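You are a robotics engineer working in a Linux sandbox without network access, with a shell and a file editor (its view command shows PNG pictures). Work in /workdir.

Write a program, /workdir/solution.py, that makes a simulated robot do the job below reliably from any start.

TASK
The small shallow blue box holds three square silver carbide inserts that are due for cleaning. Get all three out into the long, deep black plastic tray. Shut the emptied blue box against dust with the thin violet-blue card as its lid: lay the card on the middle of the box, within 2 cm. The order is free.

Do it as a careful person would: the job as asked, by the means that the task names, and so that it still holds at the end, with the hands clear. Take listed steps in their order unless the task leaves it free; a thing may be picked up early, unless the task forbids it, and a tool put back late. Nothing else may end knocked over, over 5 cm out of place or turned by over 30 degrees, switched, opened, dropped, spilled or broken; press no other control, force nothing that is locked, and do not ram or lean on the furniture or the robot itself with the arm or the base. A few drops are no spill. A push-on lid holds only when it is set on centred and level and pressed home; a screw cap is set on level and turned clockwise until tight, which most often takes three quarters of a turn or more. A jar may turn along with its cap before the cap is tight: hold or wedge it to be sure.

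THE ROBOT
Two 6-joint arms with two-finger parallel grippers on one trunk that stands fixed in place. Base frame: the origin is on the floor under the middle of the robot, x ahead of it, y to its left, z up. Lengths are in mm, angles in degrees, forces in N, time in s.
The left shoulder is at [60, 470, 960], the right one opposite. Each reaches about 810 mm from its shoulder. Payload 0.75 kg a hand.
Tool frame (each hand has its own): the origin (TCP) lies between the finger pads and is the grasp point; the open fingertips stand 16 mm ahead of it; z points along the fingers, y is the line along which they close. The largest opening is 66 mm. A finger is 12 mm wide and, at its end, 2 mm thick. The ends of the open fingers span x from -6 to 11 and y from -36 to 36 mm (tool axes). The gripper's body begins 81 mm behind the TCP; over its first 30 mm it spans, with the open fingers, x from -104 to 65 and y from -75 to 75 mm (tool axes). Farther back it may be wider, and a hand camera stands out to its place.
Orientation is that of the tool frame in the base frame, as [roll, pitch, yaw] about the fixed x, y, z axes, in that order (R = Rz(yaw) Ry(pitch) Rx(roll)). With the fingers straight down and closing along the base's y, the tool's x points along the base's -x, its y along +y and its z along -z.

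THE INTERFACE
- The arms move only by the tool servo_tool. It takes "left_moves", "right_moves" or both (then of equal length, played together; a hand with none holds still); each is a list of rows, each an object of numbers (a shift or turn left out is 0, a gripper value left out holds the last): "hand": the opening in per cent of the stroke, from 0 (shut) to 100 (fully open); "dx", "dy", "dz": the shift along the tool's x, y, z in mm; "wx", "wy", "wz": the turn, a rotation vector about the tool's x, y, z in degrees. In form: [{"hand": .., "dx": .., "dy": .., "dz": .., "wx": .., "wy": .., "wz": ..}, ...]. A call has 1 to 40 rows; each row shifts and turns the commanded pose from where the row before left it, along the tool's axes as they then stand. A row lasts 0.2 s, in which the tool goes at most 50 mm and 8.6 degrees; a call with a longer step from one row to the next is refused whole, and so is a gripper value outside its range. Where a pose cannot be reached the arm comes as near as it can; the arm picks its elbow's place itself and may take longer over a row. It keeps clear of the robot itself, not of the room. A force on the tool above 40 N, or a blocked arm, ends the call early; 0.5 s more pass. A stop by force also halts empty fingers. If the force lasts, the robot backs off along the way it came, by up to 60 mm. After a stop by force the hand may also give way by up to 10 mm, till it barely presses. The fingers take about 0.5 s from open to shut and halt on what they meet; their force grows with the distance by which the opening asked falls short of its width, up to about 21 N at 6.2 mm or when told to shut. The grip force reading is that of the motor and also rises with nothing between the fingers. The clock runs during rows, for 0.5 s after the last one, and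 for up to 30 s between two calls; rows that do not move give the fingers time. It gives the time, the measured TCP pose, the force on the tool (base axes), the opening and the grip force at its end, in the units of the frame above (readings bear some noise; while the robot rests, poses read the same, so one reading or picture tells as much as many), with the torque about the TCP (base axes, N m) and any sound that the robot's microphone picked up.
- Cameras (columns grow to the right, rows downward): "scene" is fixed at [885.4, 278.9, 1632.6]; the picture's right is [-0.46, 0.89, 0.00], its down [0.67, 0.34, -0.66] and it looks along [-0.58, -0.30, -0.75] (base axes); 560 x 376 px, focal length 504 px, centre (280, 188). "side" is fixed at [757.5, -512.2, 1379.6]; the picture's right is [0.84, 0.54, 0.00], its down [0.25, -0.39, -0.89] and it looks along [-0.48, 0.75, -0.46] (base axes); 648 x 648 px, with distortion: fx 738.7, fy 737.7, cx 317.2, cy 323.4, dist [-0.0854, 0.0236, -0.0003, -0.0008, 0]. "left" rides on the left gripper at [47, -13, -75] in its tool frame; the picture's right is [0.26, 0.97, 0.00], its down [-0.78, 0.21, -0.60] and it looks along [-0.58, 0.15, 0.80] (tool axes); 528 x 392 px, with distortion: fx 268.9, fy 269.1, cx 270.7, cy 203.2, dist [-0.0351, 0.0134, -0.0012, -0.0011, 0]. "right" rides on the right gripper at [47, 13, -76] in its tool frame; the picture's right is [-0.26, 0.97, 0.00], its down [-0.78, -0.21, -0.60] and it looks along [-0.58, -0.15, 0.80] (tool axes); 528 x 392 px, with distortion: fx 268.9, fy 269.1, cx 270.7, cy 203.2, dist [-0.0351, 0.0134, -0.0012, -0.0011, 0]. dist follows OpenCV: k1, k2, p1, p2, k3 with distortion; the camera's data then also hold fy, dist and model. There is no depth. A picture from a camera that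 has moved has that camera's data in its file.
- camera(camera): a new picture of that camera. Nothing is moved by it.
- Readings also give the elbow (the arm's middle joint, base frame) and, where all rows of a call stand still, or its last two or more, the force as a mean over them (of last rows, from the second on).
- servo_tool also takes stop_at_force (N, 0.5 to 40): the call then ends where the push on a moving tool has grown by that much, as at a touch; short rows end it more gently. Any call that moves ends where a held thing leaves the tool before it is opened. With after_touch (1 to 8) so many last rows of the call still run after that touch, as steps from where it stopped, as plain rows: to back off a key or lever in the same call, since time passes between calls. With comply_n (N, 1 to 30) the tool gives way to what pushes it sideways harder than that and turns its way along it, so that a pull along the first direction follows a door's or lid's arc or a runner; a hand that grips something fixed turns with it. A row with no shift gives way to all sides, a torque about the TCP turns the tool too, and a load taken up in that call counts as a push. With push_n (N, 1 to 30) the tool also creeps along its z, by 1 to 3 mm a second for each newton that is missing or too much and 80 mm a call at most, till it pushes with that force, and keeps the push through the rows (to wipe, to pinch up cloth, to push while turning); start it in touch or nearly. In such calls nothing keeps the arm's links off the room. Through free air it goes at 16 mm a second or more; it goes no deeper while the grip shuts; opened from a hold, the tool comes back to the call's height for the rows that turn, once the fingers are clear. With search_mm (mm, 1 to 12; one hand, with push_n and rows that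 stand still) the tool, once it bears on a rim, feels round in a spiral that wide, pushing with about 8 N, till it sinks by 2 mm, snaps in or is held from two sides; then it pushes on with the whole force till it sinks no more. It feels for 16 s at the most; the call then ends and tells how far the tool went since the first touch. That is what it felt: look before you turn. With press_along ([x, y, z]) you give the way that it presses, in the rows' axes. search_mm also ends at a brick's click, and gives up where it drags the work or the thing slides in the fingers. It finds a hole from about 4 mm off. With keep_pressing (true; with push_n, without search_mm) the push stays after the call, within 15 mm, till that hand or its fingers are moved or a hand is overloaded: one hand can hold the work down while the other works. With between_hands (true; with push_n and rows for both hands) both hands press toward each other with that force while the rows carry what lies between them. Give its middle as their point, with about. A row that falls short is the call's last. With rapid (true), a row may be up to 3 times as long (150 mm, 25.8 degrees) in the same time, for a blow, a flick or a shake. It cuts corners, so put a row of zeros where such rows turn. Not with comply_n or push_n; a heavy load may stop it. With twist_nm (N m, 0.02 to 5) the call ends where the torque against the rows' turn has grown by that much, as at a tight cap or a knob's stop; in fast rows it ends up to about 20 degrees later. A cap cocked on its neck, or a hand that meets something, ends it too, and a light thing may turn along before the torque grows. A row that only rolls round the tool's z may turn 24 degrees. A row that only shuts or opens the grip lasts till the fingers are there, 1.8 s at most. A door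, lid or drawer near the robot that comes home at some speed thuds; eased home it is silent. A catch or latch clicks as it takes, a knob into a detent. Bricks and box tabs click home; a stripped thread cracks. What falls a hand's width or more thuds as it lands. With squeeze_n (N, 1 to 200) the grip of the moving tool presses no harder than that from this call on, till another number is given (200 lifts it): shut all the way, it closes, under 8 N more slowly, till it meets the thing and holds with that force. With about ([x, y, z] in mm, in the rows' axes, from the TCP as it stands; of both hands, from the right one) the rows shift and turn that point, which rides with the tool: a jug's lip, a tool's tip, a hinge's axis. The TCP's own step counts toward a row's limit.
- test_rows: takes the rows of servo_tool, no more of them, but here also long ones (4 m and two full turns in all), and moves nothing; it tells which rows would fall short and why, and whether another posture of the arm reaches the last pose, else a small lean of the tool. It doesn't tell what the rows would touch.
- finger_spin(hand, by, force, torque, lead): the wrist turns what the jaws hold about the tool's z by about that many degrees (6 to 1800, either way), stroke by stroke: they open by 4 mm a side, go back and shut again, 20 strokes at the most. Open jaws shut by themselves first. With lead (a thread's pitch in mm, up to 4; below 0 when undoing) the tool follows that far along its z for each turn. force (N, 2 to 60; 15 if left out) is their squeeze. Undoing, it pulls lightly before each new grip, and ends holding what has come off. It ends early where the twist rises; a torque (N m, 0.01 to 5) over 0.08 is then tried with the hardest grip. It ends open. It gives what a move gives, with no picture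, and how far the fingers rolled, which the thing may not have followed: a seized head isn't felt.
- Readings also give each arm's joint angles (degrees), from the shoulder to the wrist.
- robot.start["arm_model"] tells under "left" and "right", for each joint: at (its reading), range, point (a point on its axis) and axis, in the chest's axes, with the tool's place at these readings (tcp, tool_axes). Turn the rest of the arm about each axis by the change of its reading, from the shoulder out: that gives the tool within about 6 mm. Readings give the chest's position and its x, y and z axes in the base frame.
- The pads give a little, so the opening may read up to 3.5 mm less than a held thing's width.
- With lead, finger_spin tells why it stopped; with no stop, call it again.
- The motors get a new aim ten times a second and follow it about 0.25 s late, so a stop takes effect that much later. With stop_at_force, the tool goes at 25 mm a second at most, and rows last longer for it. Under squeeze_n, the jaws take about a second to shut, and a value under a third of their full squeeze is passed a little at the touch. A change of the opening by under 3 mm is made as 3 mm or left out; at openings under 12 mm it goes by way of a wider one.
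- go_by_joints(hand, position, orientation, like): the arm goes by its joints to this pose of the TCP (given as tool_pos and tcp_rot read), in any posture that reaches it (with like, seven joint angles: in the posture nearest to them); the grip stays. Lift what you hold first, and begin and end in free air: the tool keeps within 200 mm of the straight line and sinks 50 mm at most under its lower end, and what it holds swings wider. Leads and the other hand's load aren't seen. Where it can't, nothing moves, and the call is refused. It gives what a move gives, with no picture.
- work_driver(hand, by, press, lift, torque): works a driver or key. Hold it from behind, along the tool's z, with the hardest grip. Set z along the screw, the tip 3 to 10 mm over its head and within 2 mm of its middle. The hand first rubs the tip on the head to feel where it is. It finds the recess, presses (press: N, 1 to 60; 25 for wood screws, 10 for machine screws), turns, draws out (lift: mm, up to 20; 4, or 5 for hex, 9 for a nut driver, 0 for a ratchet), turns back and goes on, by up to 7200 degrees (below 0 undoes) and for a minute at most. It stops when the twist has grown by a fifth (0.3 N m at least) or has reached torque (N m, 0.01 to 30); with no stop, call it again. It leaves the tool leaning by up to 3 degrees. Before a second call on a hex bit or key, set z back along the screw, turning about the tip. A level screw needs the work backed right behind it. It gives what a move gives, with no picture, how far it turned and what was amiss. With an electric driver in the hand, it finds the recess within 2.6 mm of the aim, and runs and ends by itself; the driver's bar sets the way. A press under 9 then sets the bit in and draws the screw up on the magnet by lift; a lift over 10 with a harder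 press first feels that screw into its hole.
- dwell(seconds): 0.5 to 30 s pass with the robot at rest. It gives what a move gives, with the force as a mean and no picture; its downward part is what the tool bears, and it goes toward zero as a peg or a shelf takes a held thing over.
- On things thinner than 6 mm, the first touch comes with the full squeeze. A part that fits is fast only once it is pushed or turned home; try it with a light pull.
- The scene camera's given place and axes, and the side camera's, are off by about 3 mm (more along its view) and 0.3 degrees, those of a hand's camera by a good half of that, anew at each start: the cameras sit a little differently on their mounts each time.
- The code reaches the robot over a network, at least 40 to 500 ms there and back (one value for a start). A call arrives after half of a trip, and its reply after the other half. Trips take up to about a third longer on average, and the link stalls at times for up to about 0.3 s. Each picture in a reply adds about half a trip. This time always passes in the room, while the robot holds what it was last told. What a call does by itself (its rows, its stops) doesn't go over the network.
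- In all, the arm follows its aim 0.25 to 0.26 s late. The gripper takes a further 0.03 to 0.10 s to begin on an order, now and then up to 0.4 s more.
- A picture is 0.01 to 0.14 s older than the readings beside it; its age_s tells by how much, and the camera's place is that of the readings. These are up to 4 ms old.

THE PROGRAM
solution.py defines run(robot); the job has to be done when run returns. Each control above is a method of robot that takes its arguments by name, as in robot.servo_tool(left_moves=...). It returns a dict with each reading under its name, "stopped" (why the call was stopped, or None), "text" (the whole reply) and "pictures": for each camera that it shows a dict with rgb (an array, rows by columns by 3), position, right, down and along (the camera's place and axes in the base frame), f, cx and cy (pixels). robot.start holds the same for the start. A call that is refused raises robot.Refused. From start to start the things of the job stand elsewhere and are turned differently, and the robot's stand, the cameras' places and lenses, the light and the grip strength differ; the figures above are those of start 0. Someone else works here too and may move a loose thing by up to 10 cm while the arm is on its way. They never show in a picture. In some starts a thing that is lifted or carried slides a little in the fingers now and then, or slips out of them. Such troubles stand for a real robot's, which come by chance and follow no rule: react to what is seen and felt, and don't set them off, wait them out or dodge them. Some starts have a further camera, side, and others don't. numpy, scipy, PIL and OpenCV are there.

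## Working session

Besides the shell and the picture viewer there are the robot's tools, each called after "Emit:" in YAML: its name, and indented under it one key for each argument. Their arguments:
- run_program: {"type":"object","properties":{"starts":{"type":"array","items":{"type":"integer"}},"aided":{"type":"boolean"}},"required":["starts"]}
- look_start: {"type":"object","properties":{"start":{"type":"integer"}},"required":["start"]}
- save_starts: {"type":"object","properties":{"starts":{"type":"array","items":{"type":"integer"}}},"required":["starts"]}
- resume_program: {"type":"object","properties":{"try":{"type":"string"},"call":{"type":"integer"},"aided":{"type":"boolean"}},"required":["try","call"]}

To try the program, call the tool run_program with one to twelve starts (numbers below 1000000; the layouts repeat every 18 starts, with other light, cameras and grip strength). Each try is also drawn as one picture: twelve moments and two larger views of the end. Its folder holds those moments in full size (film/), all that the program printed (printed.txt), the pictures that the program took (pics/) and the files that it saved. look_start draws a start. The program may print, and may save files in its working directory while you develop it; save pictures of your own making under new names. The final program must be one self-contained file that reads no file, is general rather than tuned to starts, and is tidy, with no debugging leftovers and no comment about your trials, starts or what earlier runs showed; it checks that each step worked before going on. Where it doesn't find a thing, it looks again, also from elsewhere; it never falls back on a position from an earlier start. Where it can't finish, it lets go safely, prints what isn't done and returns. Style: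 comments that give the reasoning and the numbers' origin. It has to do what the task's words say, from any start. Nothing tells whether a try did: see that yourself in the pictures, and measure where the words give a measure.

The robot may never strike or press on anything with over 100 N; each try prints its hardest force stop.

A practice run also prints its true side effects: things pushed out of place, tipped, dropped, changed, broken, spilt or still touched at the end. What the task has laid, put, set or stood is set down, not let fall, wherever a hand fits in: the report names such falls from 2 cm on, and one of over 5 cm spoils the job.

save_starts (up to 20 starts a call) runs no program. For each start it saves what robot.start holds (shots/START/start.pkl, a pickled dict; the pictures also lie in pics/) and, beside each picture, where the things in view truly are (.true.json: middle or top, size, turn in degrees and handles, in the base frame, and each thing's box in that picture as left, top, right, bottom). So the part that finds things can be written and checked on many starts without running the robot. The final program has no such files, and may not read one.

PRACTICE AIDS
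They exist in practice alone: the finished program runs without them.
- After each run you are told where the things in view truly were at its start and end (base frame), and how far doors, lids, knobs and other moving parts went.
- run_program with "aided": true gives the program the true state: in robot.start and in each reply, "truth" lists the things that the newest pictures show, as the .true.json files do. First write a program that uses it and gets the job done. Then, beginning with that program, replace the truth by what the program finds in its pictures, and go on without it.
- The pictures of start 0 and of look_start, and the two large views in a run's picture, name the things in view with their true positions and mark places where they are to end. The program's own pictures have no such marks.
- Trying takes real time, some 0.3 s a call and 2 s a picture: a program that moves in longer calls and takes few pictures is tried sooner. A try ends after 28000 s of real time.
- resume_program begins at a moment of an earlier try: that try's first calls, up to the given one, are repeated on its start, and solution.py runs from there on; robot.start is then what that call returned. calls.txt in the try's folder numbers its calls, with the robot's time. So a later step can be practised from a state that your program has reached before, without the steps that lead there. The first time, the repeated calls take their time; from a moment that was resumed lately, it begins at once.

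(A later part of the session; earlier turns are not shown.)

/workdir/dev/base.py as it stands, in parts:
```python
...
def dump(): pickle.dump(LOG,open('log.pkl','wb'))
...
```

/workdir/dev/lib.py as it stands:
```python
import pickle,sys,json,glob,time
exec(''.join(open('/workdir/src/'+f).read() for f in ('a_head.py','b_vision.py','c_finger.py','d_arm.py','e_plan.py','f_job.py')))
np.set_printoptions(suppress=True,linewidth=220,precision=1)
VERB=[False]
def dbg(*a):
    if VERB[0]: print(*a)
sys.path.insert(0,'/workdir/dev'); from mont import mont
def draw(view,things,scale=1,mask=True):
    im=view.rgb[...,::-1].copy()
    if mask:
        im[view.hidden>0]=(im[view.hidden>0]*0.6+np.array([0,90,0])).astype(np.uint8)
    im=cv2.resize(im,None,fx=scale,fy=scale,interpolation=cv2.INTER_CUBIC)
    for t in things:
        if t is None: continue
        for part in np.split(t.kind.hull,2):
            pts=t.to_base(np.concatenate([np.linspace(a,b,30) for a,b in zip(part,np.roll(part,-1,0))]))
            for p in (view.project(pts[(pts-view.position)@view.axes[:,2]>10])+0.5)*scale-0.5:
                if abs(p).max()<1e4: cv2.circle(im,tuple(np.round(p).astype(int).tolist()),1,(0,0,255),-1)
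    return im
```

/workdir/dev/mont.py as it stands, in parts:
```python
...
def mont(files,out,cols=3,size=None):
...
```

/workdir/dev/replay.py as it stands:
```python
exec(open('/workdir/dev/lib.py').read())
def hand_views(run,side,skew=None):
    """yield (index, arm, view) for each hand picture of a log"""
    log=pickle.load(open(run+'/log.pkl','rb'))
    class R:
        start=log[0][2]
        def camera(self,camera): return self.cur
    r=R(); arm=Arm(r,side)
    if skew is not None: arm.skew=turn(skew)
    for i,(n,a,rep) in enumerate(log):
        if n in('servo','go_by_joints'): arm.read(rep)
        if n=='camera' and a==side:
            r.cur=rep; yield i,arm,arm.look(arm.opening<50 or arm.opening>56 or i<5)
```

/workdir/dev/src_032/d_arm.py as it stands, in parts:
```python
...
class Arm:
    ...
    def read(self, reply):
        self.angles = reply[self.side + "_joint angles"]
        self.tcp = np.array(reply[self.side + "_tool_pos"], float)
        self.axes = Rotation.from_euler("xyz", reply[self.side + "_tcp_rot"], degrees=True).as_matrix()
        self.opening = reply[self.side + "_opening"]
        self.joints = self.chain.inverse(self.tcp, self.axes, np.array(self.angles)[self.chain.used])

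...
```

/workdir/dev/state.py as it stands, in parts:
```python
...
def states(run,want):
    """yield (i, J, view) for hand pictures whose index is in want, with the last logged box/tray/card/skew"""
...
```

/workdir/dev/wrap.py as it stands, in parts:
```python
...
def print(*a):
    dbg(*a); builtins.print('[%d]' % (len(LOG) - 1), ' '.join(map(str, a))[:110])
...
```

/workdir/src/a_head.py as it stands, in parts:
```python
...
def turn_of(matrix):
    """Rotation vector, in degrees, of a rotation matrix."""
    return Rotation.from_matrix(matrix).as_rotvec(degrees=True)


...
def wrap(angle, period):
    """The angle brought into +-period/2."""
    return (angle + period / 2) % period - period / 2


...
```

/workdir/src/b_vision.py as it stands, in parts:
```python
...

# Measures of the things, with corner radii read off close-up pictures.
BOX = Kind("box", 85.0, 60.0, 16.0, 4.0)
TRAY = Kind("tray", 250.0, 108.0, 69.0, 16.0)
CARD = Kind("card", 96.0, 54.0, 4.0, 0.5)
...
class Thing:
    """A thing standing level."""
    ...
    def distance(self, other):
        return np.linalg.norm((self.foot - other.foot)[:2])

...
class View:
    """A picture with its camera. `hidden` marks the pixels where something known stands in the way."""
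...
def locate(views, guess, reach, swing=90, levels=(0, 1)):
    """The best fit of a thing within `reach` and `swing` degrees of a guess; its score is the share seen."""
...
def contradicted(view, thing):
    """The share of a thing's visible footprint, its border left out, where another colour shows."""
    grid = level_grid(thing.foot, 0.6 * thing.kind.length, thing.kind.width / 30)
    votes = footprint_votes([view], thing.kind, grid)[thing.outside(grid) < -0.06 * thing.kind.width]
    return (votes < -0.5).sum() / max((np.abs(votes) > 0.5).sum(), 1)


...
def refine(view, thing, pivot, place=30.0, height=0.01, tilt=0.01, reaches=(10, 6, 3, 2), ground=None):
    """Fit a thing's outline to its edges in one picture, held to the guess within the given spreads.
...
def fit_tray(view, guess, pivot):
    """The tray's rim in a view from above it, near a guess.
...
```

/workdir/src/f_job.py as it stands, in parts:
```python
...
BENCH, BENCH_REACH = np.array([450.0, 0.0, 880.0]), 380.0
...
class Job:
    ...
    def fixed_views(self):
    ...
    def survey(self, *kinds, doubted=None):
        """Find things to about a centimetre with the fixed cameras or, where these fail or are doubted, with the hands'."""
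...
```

View /tmp/m.png

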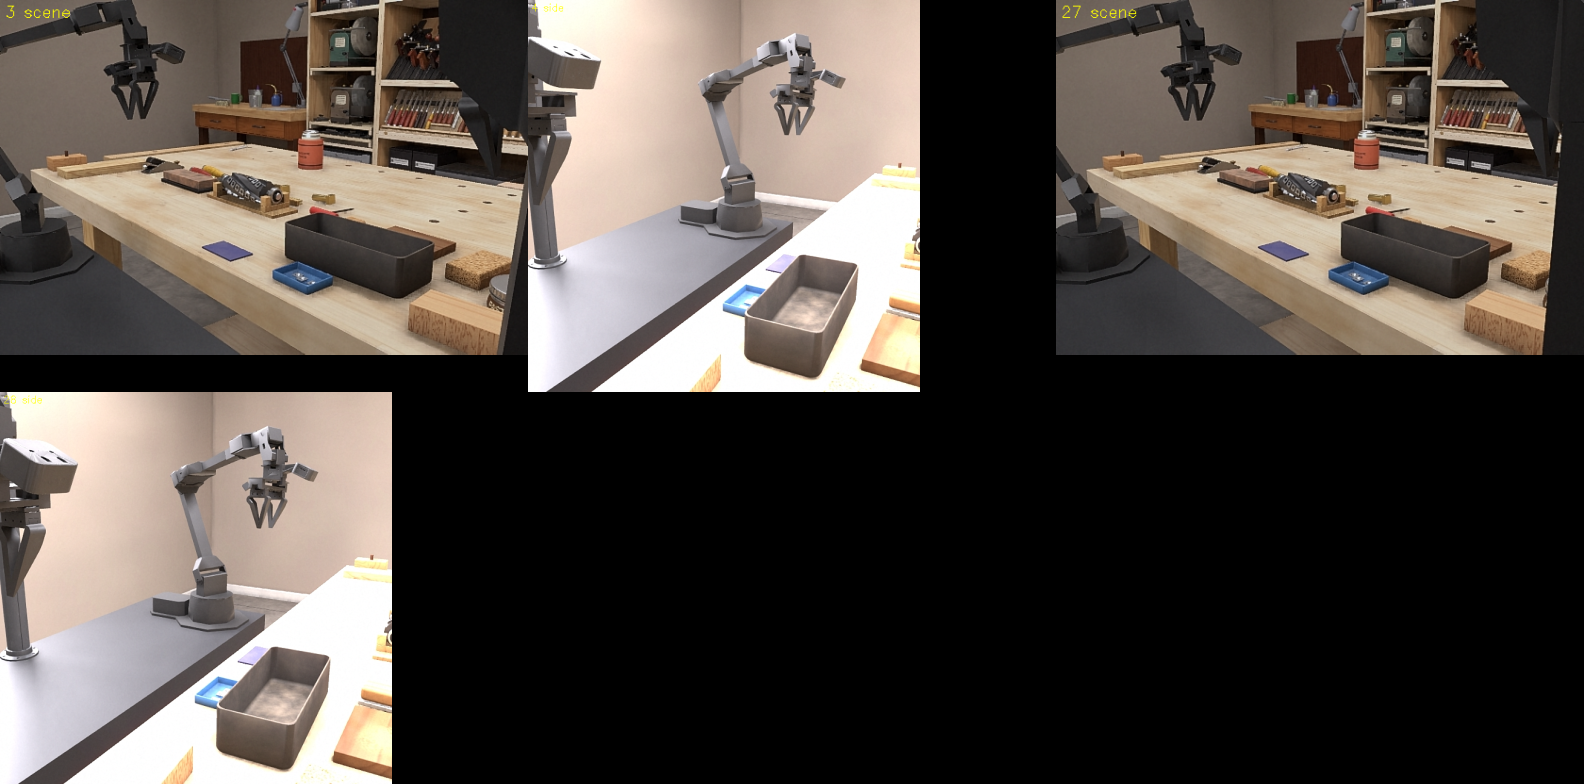

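Emit:
save_starts:
  starts: [62,200,201,202,203,204,205,206,207,208,209,210,211,212,213,214,215,216,217,218]

```text
shots/62: start.pkl, pics/000_scene.true.json, pics/000_right.true.json, pics/000_left.true.json, pics/000_side.true.json
shots/200: start.pkl, pics/000_scene.true.json, pics/000_right.true.json, pics/000_left.true.json, pics/000_side.true.json
shots/201: start.pkl, pics/000_scene.true.json, pics/000_right.true.json, pics/000_left.true.json, pics/000_side.true.json
shots/202: start.pkl, pics/000_scene.true.json, pics/000_right.true.json, pics/000_left.true.json, pics/000_side.true.json
shots/203: start.pkl, pics/000_scene.true.json, pics/000_right.true.json, pics/000_left.true.json, pics/000_side.true.json
shots/204: start.pkl, pics/000_scene.true.json, pics/000_right.true.json, pics/000_left.true.json, pics/000_side.true.json
shots/205: start.pkl, pics/000_scene.true.json, pics/000_right.true.json, pics/000_left.true.json, pics/000_side.true.json
shots/206: start.pkl, pics/000_scene.true.json, pics/000_right.true.json, pics/000_left.true.json, pics/000_side.true.json
shots/207: start.pkl, pics/000_scene.true.json, pics/000_right.true.json, pics/000_left.true.json, pics/000_side.true.json
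shots/208: start.pkl, pics/000_scene.true.json, pics/000_right.true.json, pics/000_left.true.json, pics/000_side.true.json
shots/209: start.pkl, pics/000_scene.true.json, pics/000_right.true.json, pics/000_left.true.json, pics/000_side.true.json
shots/210: start.pkl, pics/000_scene.true.json, pics/000_right.true.json, pics/000_left.true.json, pics/000_side.true.json
shots/211: start.pkl, pics/000_scene.true.json, pics/000_right.true.json, pics/000_left.true.json, pics/000_side.true.json
shots/212: start.pkl, pics/000_scene.true.json, pics/000_right.true.json, pics/000_left.true.json, pics/000_side.true.json
shots/213: start.pkl, pics/000_scene.true.json, pics/000_right.true.json, pics/000_left.true.json, pics/000_side.true.json
shots/214: start.pkl, pics/000_scene.true.json, pics/000_right.true.json, pics/000_left.true.json, pics/000_side.true.json
shots/215: start.pkl, pics/000_scene.true.json, pics/000_right.true.json, pics/000_left.true.json, pics/000_side.true.json
shots/216: start.pkl, pics/000_scene.true.json, pics/000_right.true.json, pics/000_left.true.json, pics/000_side.true.json
shots/217: start.pkl, pics/000_scene.true.json, pics/000_right.true.json, pics/000_left.true.json, pics/000_side.true.json
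shots/218: start.pkl, pics/000_scene.true.json, pics/000_right.true.json, pics/000_left.true.json, pics/000_side.true.json
```

Emit:
save_starts:
  starts: [219,220,221,222,223,224,225,226,227,228,229,230,231,232,233,234,235,236,237,238]

```text
shots/219: start.pkl, pics/000_scene.true.json, pics/000_right.true.json, pics/000_left.true.json, pics/000_side.true.json
shots/220: start.pkl, pics/000_scene.true.json, pics/000_right.true.json, pics/000_left.true.json, pics/000_side.true.json
shots/221: start.pkl, pics/000_scene.true.json, pics/000_right.true.json, pics/000_left.true.json, pics/000_side.true.json
shots/222: start.pkl, pics/000_scene.true.json, pics/000_right.true.json, pics/000_left.true.json, pics/000_side.true.json
shots/223: start.pkl, pics/000_scene.true.json, pics/000_right.true.json, pics/000_left.true.json, pics/000_side.true.json
shots/224: start.pkl, pics/000_scene.true.json, pics/000_right.true.json, pics/000_left.true.json, pics/000_side.true.json
shots/225: start.pkl, pics/000_scene.true.json, pics/000_right.true.json, pics/000_left.true.json, pics/000_side.true.json
shots/226: start.pkl, pics/000_scene.true.json, pics/000_right.true.json, pics/000_left.true.json, pics/000_side.true.json
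shots/227: start.pkl, pics/000_scene.true.json, pics/000_right.true.json, pics/000_left.true.json, pics/000_side.true.json
shots/228: start.pkl, pics/000_scene.true.json, pics/000_right.true.json, pics/000_left.true.json, pics/000_side.true.json
shots/229: start.pkl, pics/000_scene.true.json, pics/000_right.true.json, pics/000_left.true.json, pics/000_side.true.json
shots/230: start.pkl, pics/000_scene.true.json, pics/000_right.true.json, pics/000_left.true.json, pics/000_side.true.json
shots/231: start.pkl, pics/000_scene.true.json, pics/000_right.true.json, pics/000_left.true.json, pics/000_side.true.json
shots/232: start.pkl, pics/000_scene.true.json, pics/000_right.true.json, pics/000_left.true.json, pics/000_side.true.json
shots/233: start.pkl, pics/000_scene.true.json, pics/000_right.true.json, pics/000_left.true.json, pics/000_side.true.json
shots/234: start.pkl, pics/000_scene.true.json, pics/000_right.true.json, pics/000_left.true.json, pics/000_side.true.json
shots/235: start.pkl, pics/000_scene.true.json, pics/000_right.true.json, pics/000_left.true.json, pics/000_side.true.json
shots/236: start.pkl, pics/000_scene.true.json, pics/000_right.true.json, pics/000_left.true.json, pics/000_side.true.json
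shots/237: start.pkl, pics/000_scene.true.json, pics/000_right.true.json, pics/000_left.true.json, pics/000_side.true.json
shots/238: start.pkl, pics/000_scene.true.json, pics/000_right.true.json, pics/000_left.true.json, pics/000_side.true.json
```

Emit:
save_starts:
  starts: [239,240,241,242,243,244,245,246,247,248,249,250,251,252,253,254,255,256,257,258]

```text
shots/239: start.pkl, pics/000_scene.true.json, pics/000_right.true.json, pics/000_left.true.json, pics/000_side.true.json
shots/240: start.pkl, pics/000_scene.true.json, pics/000_right.true.json, pics/000_left.true.json, pics/000_side.true.json
shots/241: start.pkl, pics/000_scene.true.json, pics/000_right.true.json, pics/000_left.true.json, pics/000_side.true.json
shots/242: start.pkl, pics/000_scene.true.json, pics/000_right.true.json, pics/000_left.true.json, pics/000_side.true.json
shots/243: start.pkl, pics/000_scene.true.json, pics/000_right.true.json, pics/000_left.true.json, pics/000_side.true.json
shots/244: start.pkl, pics/000_scene.true.json, pics/000_right.true.json, pics/000_left.true.json, pics/000_side.true.json
shots/245: start.pkl, pics/000_scene.true.json, pics/000_right.true.json, pics/000_left.true.json, pics/000_side.true.json
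shots/246: start.pkl, pics/000_scene.true.json, pics/000_right.true.json, pics/000_left.true.json, pics/000_side.true.json
shots/247: start.pkl, pics/000_scene.true.json, pics/000_right.true.json, pics/000_left.true.json, pics/000_side.true.json
shots/248: start.pkl, pics/000_scene.true.json, pics/000_right.true.json, pics/000_left.true.json, pics/000_side.true.json
shots/249: start.pkl, pics/000_scene.true.json, pics/000_right.true.json, pics/000_left.true.json, pics/000_side.true.json
shots/250: start.pkl, pics/000_scene.true.json, pics/000_right.true.json, pics/000_left.true.json, pics/000_side.true.json
shots/251: start.pkl, pics/000_scene.true.json, pics/000_right.true.json, pics/000_left.true.json, pics/000_side.true.json
shots/252: start.pkl, pics/000_scene.true.json, pics/000_right.true.json, pics/000_left.true.json, pics/000_side.true.json
shots/253: start.pkl, pics/000_scene.true.json, pics/000_right.true.json, pics/000_left.true.json, pics/000_side.true.json
shots/254: start.pkl, pics/000_scene.true.json, pics/000_right.true.json, pics/000_left.true.json, pics/000_side.true.json
shots/255: start.pkl, pics/000_scene.true.json, pics/000_right.true.json, pics/000_left.true.json, pics/000_side.true.json
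shots/256: start.pkl, pics/000_scene.true.json, pics/000_right.true.json, pics/000_left.true.json, pics/000_side.true.json
shots/257: start.pkl, pics/000_scene.true.json, pics/000_right.true.json, pics/000_left.true.json, pics/000_side.true.json
shots/258: start.pkl, pics/000_scene.true.json, pics/000_right.true.json, pics/000_left.true.json, pics/000_side.true.json
```

Emit:
save_starts:
  starts: [259,260,261,262,263,264,265,266,267,268,269,270,271,272,273,274,275,276,277,278]

```text
shots/259: start.pkl, pics/000_scene.true.json, pics/000_right.true.json, pics/000_left.true.json, pics/000_side.true.json
shots/260: start.pkl, pics/000_scene.true.json, pics/000_right.true.json, pics/000_left.true.json, pics/000_side.true.json
shots/261: start.pkl, pics/000_scene.true.json, pics/000_right.true.json, pics/000_left.true.json, pics/000_side.true.json
shots/262: start.pkl, pics/000_scene.true.json, pics/000_right.true.json, pics/000_left.true.json, pics/000_side.true.json
shots/263: start.pkl, pics/000_scene.true.json, pics/000_right.true.json, pics/000_left.true.json, pics/000_side.true.json
shots/264: start.pkl, pics/000_scene.true.json, pics/000_right.true.json, pics/000_left.true.json, pics/000_side.true.json
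shots/265: start.pkl, pics/000_scene.true.json, pics/000_right.true.json, pics/000_left.true.json, pics/000_side.true.json
shots/266: start.pkl, pics/000_scene.true.json, pics/000_right.true.json, pics/000_left.true.json, pics/000_side.true.json
shots/267: start.pkl, pics/000_scene.true.json, pics/000_right.true.json, pics/000_left.true.json, pics/000_side.true.json
shots/268: start.pkl, pics/000_scene.true.json, pics/000_right.true.json, pics/000_left.true.json, pics/000_side.true.json
shots/269: start.pkl, pics/000_scene.true.json, pics/000_right.true.json, pics/000_left.true.json, pics/000_side.true.json
shots/270: start.pkl, pics/000_scene.true.json, pics/000_right.true.json, pics/000_left.true.json, pics/000_side.true.json
shots/271: start.pkl, pics/000_scene.true.json, pics/000_right.true.json, pics/000_left.true.json, pics/000_side.true.json
shots/272: start.pkl, pics/000_scene.true.json, pics/000_right.true.json, pics/000_left.true.json, pics/000_side.true.json
shots/273: start.pkl, pics/000_scene.true.json, pics/000_right.true.json, pics/000_left.true.json, pics/000_side.true.json
shots/274: start.pkl, pics/000_scene.true.json, pics/000_right.true.json, pics/000_left.true.json, pics/000_side.true.json
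shots/275: start.pkl, pics/000_scene.true.json, pics/000_right.true.json, pics/000_left.true.json, pics/000_side.true.json
shots/276: start.pkl, pics/000_scene.true.json, pics/000_right.true.json, pics/000_left.true.json, pics/000_side.true.json
shots/277: start.pkl, pics/000_scene.true.json, pics/000_right.true.json, pics/000_left.true.json, pics/000_side.true.json
shots/278: start.pkl, pics/000_scene.true.json, pics/000_right.true.json, pics/000_left.true.json, pics/000_side.true.json
```

Emit:
save_starts:
  starts: [279,280,281,282,283,284,285,286,287,288,289,290,291,292,293,294,295,296,297,298]

```text
shots/279: start.pkl, pics/000_scene.true.json, pics/000_right.true.json, pics/000_left.true.json, pics/000_side.true.json
shots/280: start.pkl, pics/000_scene.true.json, pics/000_right.true.json, pics/000_left.true.json, pics/000_side.true.json
shots/281: start.pkl, pics/000_scene.true.json, pics/000_right.true.json, pics/000_left.true.json, pics/000_side.true.json
shots/282: start.pkl, pics/000_scene.true.json, pics/000_right.true.json, pics/000_left.true.json, pics/000_side.true.json
shots/283: start.pkl, pics/000_scene.true.json, pics/000_right.true.json, pics/000_left.true.json, pics/000_side.true.json
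shots/284: start.pkl, pics/000_scene.true.json, pics/000_right.true.json, pics/000_left.true.json, pics/000_side.true.json
shots/285: start.pkl, pics/000_scene.true.json, pics/000_right.true.json, pics/000_left.true.json, pics/000_side.true.json
shots/286: start.pkl, pics/000_scene.true.json, pics/000_right.true.json, pics/000_left.true.json, pics/000_side.true.json
shots/287: start.pkl, pics/000_scene.true.json, pics/000_right.true.json, pics/000_left.true.json, pics/000_side.true.json
shots/288: start.pkl, pics/000_scene.true.json, pics/000_right.true.json, pics/000_left.true.json, pics/000_side.true.json
shots/289: start.pkl, pics/000_scene.true.json, pics/000_right.true.json, pics/000_left.true.json, pics/000_side.true.json
shots/290: start.pkl, pics/000_scene.true.json, pics/000_right.true.json, pics/000_left.true.json, pics/000_side.true.json
shots/291: start.pkl, pics/000_scene.true.json, pics/000_right.true.json, pics/000_left.true.json, pics/000_side.true.json
shots/292: start.pkl, pics/000_scene.true.json, pics/000_right.true.json, pics/000_left.true.json, pics/000_side.true.json
shots/293: start.pkl, pics/000_scene.true.json, pics/000_right.true.json, pics/000_left.true.json, pics/000_side.true.json
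shots/294: start.pkl, pics/000_scene.true.json, pics/000_right.true.json, pics/000_left.true.json, pics/000_side.true.json
shots/295: start.pkl, pics/000_scene.true.json, pics/000_right.true.json, pics/000_left.true.json, pics/000_side.true.json
shots/296: start.pkl, pics/000_scene.true.json, pics/000_right.true.json, pics/000_left.true.json, pics/000_side.true.json
shots/297: start.pkl, pics/000_scene.true.json, pics/000_right.true.json, pics/000_left.true.json, pics/000_side.true.json
shots/298: start.pkl, pics/000_scene.true.json, pics/000_right.true.json, pics/000_left.true.json, pics/000_side.true.json
```

```bash
cd /workdir && cat dev/ts.py; cat dev/mont.py; head -c 700 shots/200/pics/000_scene.true.json
```

```text
exec(open('/workdir/dev/state.py').read())
VERB[0]=True; ims=[]
for i,J,v,L in states(sys.argv[1],list(map(int,sys.argv[2:]))):
    print('--',i,J.things); found=J.inserts_on(v,None,J.box.foot,120); im=draw(v,found,2)
    c=np.clip(255+3*v.contrast(INSERT,None,True),0,255).astype(np.uint8); c=cv2.cvtColor(cv2.resize(c,None,fx=2,fy=2),cv2.COLOR_GRAY2BGR)
    x,y=np.clip(2*v.project(J.box.foot+[50,0,0]),[200,200],[856,584]).astype(int); ims+=[a[y-200:y+200,x-200:x+200] for a in (im,c)]
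mont(ims[:8],'/tmp/m.png',4,(400,400))
import sys,cv2,numpy as np
def mont(files,out,cols=3,size=None):
    ims=[cv2.imread(f) if isinstance(f,str) else f for f in files]
    h,w=size or ims[0].shape[:2]
    o=[]
    for f,im in zip(files,ims):
        s=min(h/im.shape[0],w/im.shape[1]); im=cv2.resize(im,None,fx=s,fy=s,interpolation=cv2.INTER_AREA if s<1 else cv2.INTER_CUBIC)
        c=np.zeros((h,w,3),np.uint8); c[:im.shape[0],:im.shape[1]]=im[:h,:w]
        if isinstance(f,str): cv2.putText(c,f.split('/')[-1][:-4],(5,18),0,0.55,(0,255,255),1)
        o.append(c)
    while len(o)%cols: o.append(np.zeros_like(o[0]))
    cv2.imwrite(out,np.vstack([np.hstack(o[i:i+cols]) for i in range(0,len(o),cols)]))
if __name__=='__main__':
    mont(sys.argv[3:],sys.argv[1],int(sys.argv[2]))
{"time_s": 0.0, "things": [{"name": "carbide insert", "centre": [290.0, -144.0, 885.0], "size": [15.0, 15.0, 2.0], "yaw": -90.0, "tilt": 0, "foot_top_z": [884.0, 886.0], "box": [361, 307, 372, 315]}, {"name": "green wet grinder trough", "centre": [410.0, -120.0, 914.0], "size": [108.0, 250.0, 69.0], "yaw": 0.0, "tilt": 0, "foot_top_z": [880.0, 949.0], "box": [310, 222, 454, 308]}, {"name": "carbide insert", "centre": [295.0, -105.0, 885.0], "size": [15.0, 15.0, 2.0], "yaw": -90.0, "tilt": 0, "foot_top_z": [884.0, 886.0], "box": [341, 299, 352, 306]}, {"name": "carbide insert", "centre": [290.0, -120.0, 885.0], "size": [15.0, 15.0, 2.0], "yaw": -90.0, "tilt": 0, "foot_top_z": [884.0, 886.0], 
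```

```bash
cd /workdir && cat > dev/load.py <<'E'
import sys,glob,json,pickle,os,numpy as np,cv2
sys.path.insert(0,'/workdir/dev'); from mont import mont
def dbg(*a): pass
for n in 'a_head b_vision c_finger d_arm e_plan f_job'.split(): exec(compile(open('/workdir/src/%s.py'%n).read(),n,'exec'))
SHOTS=sorted(int(s) for s in os.listdir('/workdir/shots'))
class Fake:
    def __init__(s,n): s.start=pickle.load(open('/workdir/shots/%d/start.pkl'%n,'rb'))
    def camera(s,camera): return s.start
def truth(n):
    t={}
    for f in glob.glob('/workdir/shots/%d/pics/*.true.json'%n):
        for th in json.load(open(f))['things']:
            k={'insert tray':BOX,'green wet grinder trough':TRAY,'diamond hone card':CARD}.get(th['name'])
            if k: t[k]=Thing(k,np.r_[th['centre'][:2],880.],th['yaw']+90*(k is TRAY))
    return t
E
python3 - <<'E'
exec(open('/workdir/dev/load.py').read())
rows=[]
for n in SHOTS:
    st=Fake(n).start
    for c,p in st['pictures'].items():
        im=p['rgb']; rows.append((n,c,(im.min(2)>250).mean(),(im.max(2)>250).mean(),np.percentile(im.max(2),98),View(p).bright))
for c in ('scene','side','left','right'):
    r=[x for x in rows if x[1]==c]; print(c,len(r))
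    print('  whitest',[(x[0],round(x[2],2),round(x[3],2)) for x in sorted(r,key=lambda x:-x[2])[:8]])
    print('  darkest',[(x[0],round(x[4])) for x in sorted(r,key=lambda x:x[4])[:8]])
pick=lambda cs,key:[x for x in sorted([x for x in rows if x[1] in cs],key=key)[:4]]
ims=[]
for x in pick(('scene','side'),lambda x:-x[2])+pick(('left','right'),lambda x:-x[2])+pick(('scene','side'),lambda x:x[4])+pick(('left','right'),lambda x:x[4]):
    im=np.ascontiguousarray(Fake(x[0]).start['pictures'][x[1]]['rgb'][...,::-1]); cv2.putText(im,'%d %s'%x[:2],(5,28),0,0.9,(0,0,255),2); ims.append(im)
mont(ims,'/tmp/m.png',4,(290,390))
E
```

```text
scene 138
  whitest [(259, np.float64(0.11), np.float64(0.25)), (217, np.float64(0.01), np.float64(0.18)), (295, np.float64(0.0), np.float64(0.19)), (30, np.float64(0.0), np.float64(0.17)), (270, np.float64(0.0), np.float64(0.1)), (260, np.float64(0.0), np.float64(0.1)), (275, np.float64(0.0), np.float64(0.23)), (280, np.float64(0.0), np.float64(0.0))]
  darkest [(241, 196), (272, 198), (6, 213), (62, 214), (266, 218), (283, 219), (298, 219), (12, 220)]
side 138
  whitest [(62, np.float64(0.17), np.float64(0.29)), (31, np.float64(0.06), np.float64(0.15)), (275, np.float64(0.03), np.float64(0.22)), (209, np.float64(0.01), np.float64(0.11)), (278, np.float64(0.01), np.float64(0.17)), (33, np.float64(0.0), np.float64(0.01)), (262, np.float64(0.0), np.float64(0.14)), (204, np.float64(0.0), np.float64(0.02))]
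  darkest [(201, 154), (250, 163), (267, 201), (200, 208), (298, 209), (283, 212), (23, 214), (2, 215)]
left 138
  whitest [(30, np.float64(0.04), np.float64(0.33)), (37, np.float64(0.0), np.float64(0.37)), (235, np.float64(0.0), np.float64(0.42)), (31, np.float64(0.0), np.float64(0.37)), (259, np.float64(0.0), np.float64(0.45)), (215, np.float64(0.0), np.float64(0.39)), (253, np.float64(0.0), np.float64(0.45)), (223, np.float64(0.0), np.float64(0.01))]
  darkest [(19, 200), (23, 201), (18, 207), (16, 209), (264, 210), (20, 212), (288, 212), (12, 215)]
right 138
  whitest [(239, np.float64(0.01), np.float64(0.24)), (2, np.float64(0.0), np.float64(0.29)), (208, np.float64(0.0), np.float64(0.32)), (253, np.float64(0.0), np.float64(0.3)), (32, np.float64(0.0), np.float64(0.09)), (277, np.float64(0.0), np.float64(0.17)), (220, np.float64(0.0), np.float64(0.04)), (224, np.float64(0.0), np.float64(0.17))]
  darkest [(255, 200), (267, 204), (236, 206), (7, 208), (23, 209), (281, 210), (19, 211), (262, 211)]
```

View /tmp/m.png

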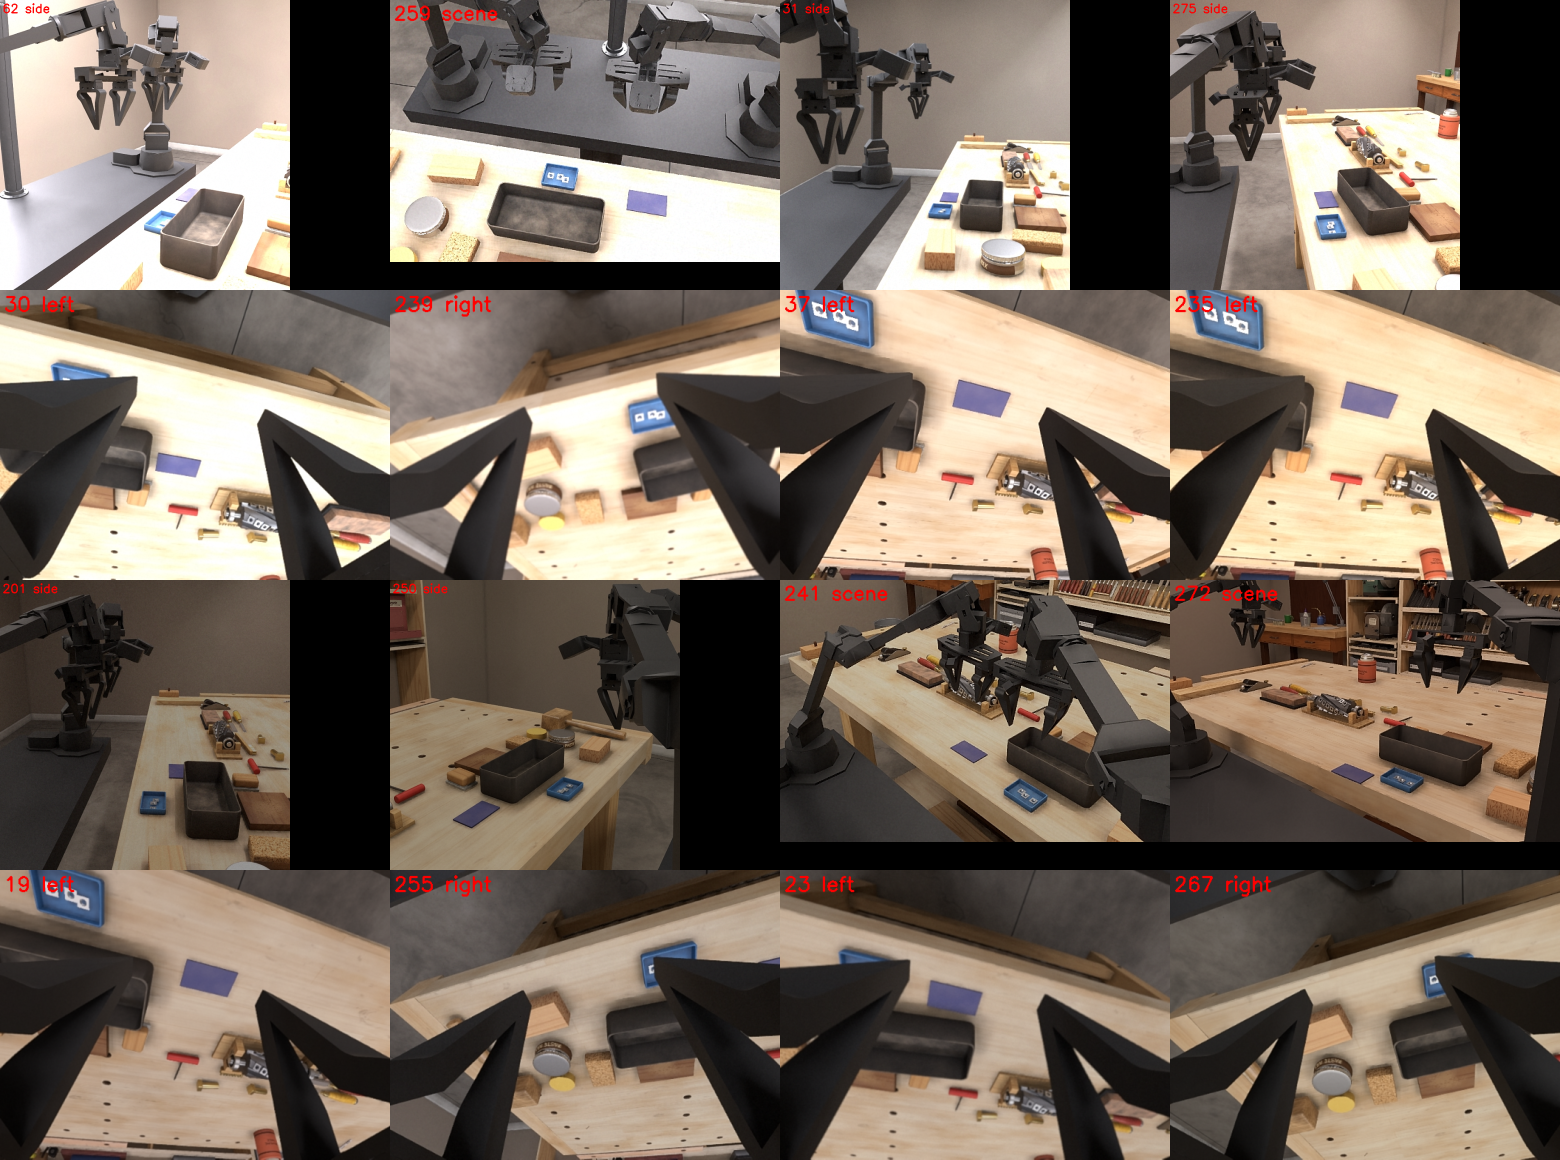

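```bash
cd /workdir && cat > dev/survey.py <<'E'
exec(open('/workdir/dev/load.py').read())
from multiprocessing import Pool
def one(n):
    cv2.setNumThreads(1)
    J=Job(Fake(n)); T=truth(n); views=J.fixed_views(); out=[]
    for name,vs in (('both',views),('scene',views[:1])):
        for k in (TRAY,BOX,CARD):
            th=SURVEY(vs,k)
            out.append((n,name,k.name,th.score,th.distance(T[k]),abs(wrap(th.yaw-T[k].yaw,180)),th.foot[:2]))
    return out
SURVEY=lambda vs,k: locate(vs,Thing(k,BENCH,0),BENCH_REACH)
if __name__=='__main__':
    R=sum(Pool(2).map(one,SHOTS),[]); pickle.dump(R,open('/tmp/survey.pkl','wb'))
    for name in ('both','scene'):
        for k in ('tray','box','card'):
            r=[x for x in R if x[1]==name and x[2]==k]
            print(name,k,'median err %.1f'%np.median([x[4] for x in r]),'p95 %.1f'%np.percentile([x[4] for x in r],95))
            print('   ',' | '.join('%d s%.2f d%.0f a%.0f'%(x[0],x[3],x[4],x[5]) for x in r if x[3]<(0.5 if k=='tray' else 0.25) or x[4]>20 or x[5]>9))
E
time python3 dev/survey.py
```

```text
both tray median err 3.7 p95 9.5
    62 s0.34 d408 a4
both box median err 4.0 p95 10.3
    62 s0.46 d35 a7
both card median err 3.7 p95 11.8
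    
scene tray median err 5.7 p95 15.9
    4 s0.44 d9 a2 | 62 s0.40 d16 a2 | 228 s0.75 d20 a2 | 241 s0.32 d10 a2 | 254 s0.77 d29 a2 | 290 s0.77 d22 a2 | 294 s0.47 d521 a18
scene box median err 6.0 p95 13.5
    9 s0.24 d7 a2 | 228 s0.66 d20 a2
scene card median err 5.7 p95 18.8
    15 s0.05 d5 a3 | 207 s0.16 d2 a2 | 239 s0.20 d4 a2 | 254 s0.48 d22 a2 | 258 s-0.00 d179 a6 | 264 s-0.00 d142 a16 | 269 s0.18 d14 a2 | 271 s0.00 d256 a6 | 279 s-0.00 d254 a10 | 286 s-0.01 d192 a6 | 294 s0.51 d21 a2
real	3m16.925s
user	6m7.765s
sys	0m6.929s
```

```bash
cd /workdir && cat dev/state.py; sed -n 1,60p dev/wrap.py
```

```text
exec(open('/workdir/dev/replay.py').read())
import re,os
def states(run,want):
    """yield (i, J, view) for hand pictures whose index is in want, with the last logged box/tray/card/skew"""
    f=run+'/dbg.txt' if os.path.exists(run+'/dbg.txt') else run+'/printed.txt'
    L={}
    for l in open(f).read().split('\n'):
        m=re.match(r'\[(\d+)\]',l)
        if m: L.setdefault(int(m[1]),[]).append(l)
    log=pickle.load(open(run+'/log.pkl','rb'))
    class R:
        start=log[0][2]
        def camera(self,camera): return self.cur
    r=R(); J=Job(r); seen={'left':0,'right':0}
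    for i,(n,a,rep) in enumerate(log):
        for l in L.get(i-1,[]):
            m=re.search(r'(fit|tray|survey|at box) (box|tray|card) at \(([^)]*)\), turned (\S+) (\S+)(?: \[(.*)\])?',l)
            if m and (m[1]=='survey' and i<8 or float(m[5].split('/')[-1])>0.55 and m[1]!='survey'):
                k={'box':BOX,'tray':TRAY,'card':CARD}[m[2]]; J.things[k]=Thing(k,eval(m[3]),float(m[4]))
                if m[6] and m[1]=='fit': J.arm.skew=turn([float(x) for x in m[6].split()]); J.arm.levelled=True
        if n in('servo','go_by_joints'):
            for arm in J.arms: arm.read(rep)
        if n=='camera' and a in seen:
            J.arm=J.arms[a=='right']; seen[a]+=1
            if i in want or seen[a]<4:
                r.cur=rep; v=J.arm.look(J.arm.opening>56 or 18<J.arm.opening<50)
                if i in want: yield i,J,v,L.get(i,[])


# ---- development wrapper
import pickle, traceback
np.set_printoptions(suppress=True, linewidth=200, precision=1)
LOG = []
class Spy:
    def __init__(self, robot):
        self._r = robot; self.start = robot.start; self.Refused = robot.Refused; LOG.append(('start', None, robot.start))
    def __getattr__(self, name):
        f = getattr(self._r, name)
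        def call(**k):
            r = f(**k)
            LOG.append(('servo', (k.get('left_moves') or k.get('right_moves'), k), r) if name == 'servo_tool' else (name, k.get('camera'), r))
            if r.get('stopped'): dbg('   STOPPED', len(LOG) - 1, r['stopped'])
            snd = [l for l in r['text'].split('\n') if 'sound' in l or 'heard' in l]
            if snd: print('   SOUND', len(LOG) - 1, snd)
            return r
        return call
import builtins
DBG = []
def dbg(*a): DBG.append('[%d] ' % (len(LOG) - 1) + ' '.join(map(str, a)))
def print(*a):
    dbg(*a); builtins.print('[%d]' % (len(LOG) - 1), ' '.join(map(str, a))[:110])
_run = run
def run(robot):
    try:
        _run(Spy(robot))
    finally:
        open('dbg.txt', 'w').write('\n'.join(DBG) + '\n')
        pickle.dump(LOG, open('log.pkl', 'wb'))
```

```bash
cd /workdir && cat dev/replay.py | head -20; cat > /tmp/t.py <<'E'
exec(open('/workdir/dev/state.py').read())
pts={6:(453.6,-39.6),9:(350,200),11:(520,200),13:(350,50),15:(520,50),18:(350,-100),30:(453.6,-39.6),33:(350,200),37:(350,50),39:(520,50),42:(350,-100)}
for i,J,v,L in states('runs/034_start62',list(pts)):
    for reach in (200,130):
        th=locate([v],Thing(TRAY,np.r_[pts[i],880.],0),reach)
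        f=fit_tray(v,th,J.arm.tcp); g,c=refine(v,th,J.arm.tcp,height=8.,tilt=4.,reaches=(12,7,4,3))
        print(i,reach,th,'%.2f'%th.score,'| fit_tray',f.foot[:2].round(),'%.2f wrong %.2f'%(f.score,contradicted(v,f)),'| free %.2f'%g.score,turn_of(c).round(1))
E
python3 /tmp/t.py
```

```text
exec(open('/workdir/dev/lib.py').read())
def hand_views(run,side,skew=None):
    """yield (index, arm, view) for each hand picture of a log"""
    log=pickle.load(open(run+'/log.pkl','rb'))
    class R:
        start=log[0][2]
        def camera(self,camera): return self.cur
    r=R(); arm=Arm(r,side)
    if skew is not None: arm.skew=turn(skew)
    for i,(n,a,rep) in enumerate(log):
        if n in('servo','go_by_joints'): arm.read(rep)
        if n=='camera' and a==side:
            r.cur=rep; yield i,arm,arm.look(arm.opening<50 or arm.opening>56 or i<5)
6 200 tray at (432.0, -32.4, 880.0), turned -83.0 0.42 | fit_tray [443. -37.] 0.95 wrong 0.00 | free 0.57 [-18.1   3.2   0. ]
6 130 tray at (432.0, -32.4, 880.0), turned -83.0 0.42 | fit_tray [443. -37.] 0.95 wrong 0.00 | free 0.57 [-18.1   3.2   0. ]
9 200 tray at (177.2, 192.8, 880.0), turned -45.5 0.42 | fit_tray [171. 194.] 0.19 wrong 0.00 | free 0.11 [0.6 1.  0. ]
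9 130 tray at (220.4, 142.4, 880.0), turned -55.5 0.33 | fit_tray [217. 140.] 0.09 wrong 0.00 | free 0.00 [0. 0. 0.]
11 200 tray at (556.0, 74.0, 880.0), turned 14.5 -0.02 | fit_tray [556.  74.] 0.00 wrong 0.00 | free 0.00 [0. 0. 0.]
11 130 tray at (556.0, 74.0, 880.0), turned 14.5 -0.03 | fit_tray [556.  74.] 0.00 wrong 0.00 | free 0.00 [0. 0. 0.]
13 200 tray at (184.4, 60.8, 880.0), turned -50.0 0.35 | fit_tray [180.  60.] 0.19 wrong 0.00 | free 0.13 [ 2.1 -1.8  0. ]
13 130 tray at (220.4, 10.4, 880.0), turned -58.5 0.31 | fit_tray [223.  12.] 0.14 wrong 0.05 | free 0.23 [-3.6 -3.7  0. ]
15 200 tray at (451.6, -32.8, 880.0), turned -87.0 0.32 | fit_tray [452. -35.] 0.80 wrong 0.00 | free 0.78 [ 8.1 10.2  0. ]
15 130 tray at (451.6, -32.8, 880.0), turned -87.0 0.31 | fit_tray [452. -35.] 0.80 wrong 0.00 | free 0.78 [ 8.1 10.2  0. ]
18 200 tray at (162.8, -103.6, 880.0), turned 53.0 0.45 | fit_tray [ 160. -105.] 0.40 wrong 0.00 | free 0.08 [-0.4  0.3  0. ]
18 130 tray at (414.8, -31.6, 880.0), turned -77.0 0.21 | fit_tray [431. -34.] 0.93 wrong 0.00 | free 0.51 [-29.6   0.5   0. ]
30 200 tray at (446.4, -43.2, 880.0), turned -87.0 0.43 | fit_tray [450. -44.] 0.99 wrong 0.00 | free 0.99 [ 0.5 -0.1  0. ]
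30 130 tray at (446.4, -43.2, 880.0), turned -87.0 0.43 | fit_tray [450. -44.] 0.99 wrong 0.00 | free 0.99 [ 0.5 -0.1  0. ]
33 200 tray at (195.2, 398.0, 880.0), turned -73.0 0.33 | fit_tray [195. 399.] 0.21 wrong 0.00 | free 0.22 [-0.6  1.2  0. ]
33 130 tray at (220.4, 149.6, 880.0), turned -61.5 0.29 | fit_tray [219. 149.] 0.07 wrong 0.01 | free 0.07 [ 0.1 -0.1  0. ]
37 200 tray at (220.4, 248.0, 880.0), turned -86.0 0.40 | fit_tray [223. 252.] 0.67 wrong 0.00 | free 0.65 [ 2.6 -8.   0. ]
37 130 tray at (220.4, 10.4, 880.0), turned -60.0 0.32 | fit_tray [217.   9.] 0.15 wrong 0.02 | free 0.00 [0. 0. 0.]
39 200 tray at (451.6, -32.8, 880.0), turned -87.0 0.33 | fit_tray [451. -36.] 0.79 wrong 0.00 | free 0.71 [ 9.8 10.3  0. ]
39 130 tray at (451.6, -32.8, 880.0), turned -87.0 0.32 | fit_tray [451. -36.] 0.79 wrong 0.00 | free 0.71 [ 9.8 10.3  0. ]
42 200 tray at (170.0, -103.6, 880.0), turned 47.0 0.55 | fit_tray [ 166. -107.] 0.18 wrong 0.00 | free 0.32 [ 3.8 -2.8  0. ]
42 130 tray at (220.4, -42.4, 880.0), turned 51.5 0.31 | fit_tray [221. -43.] 0.06 wrong 0.05 | free 0.06 [0.  0.1 0. ]
```

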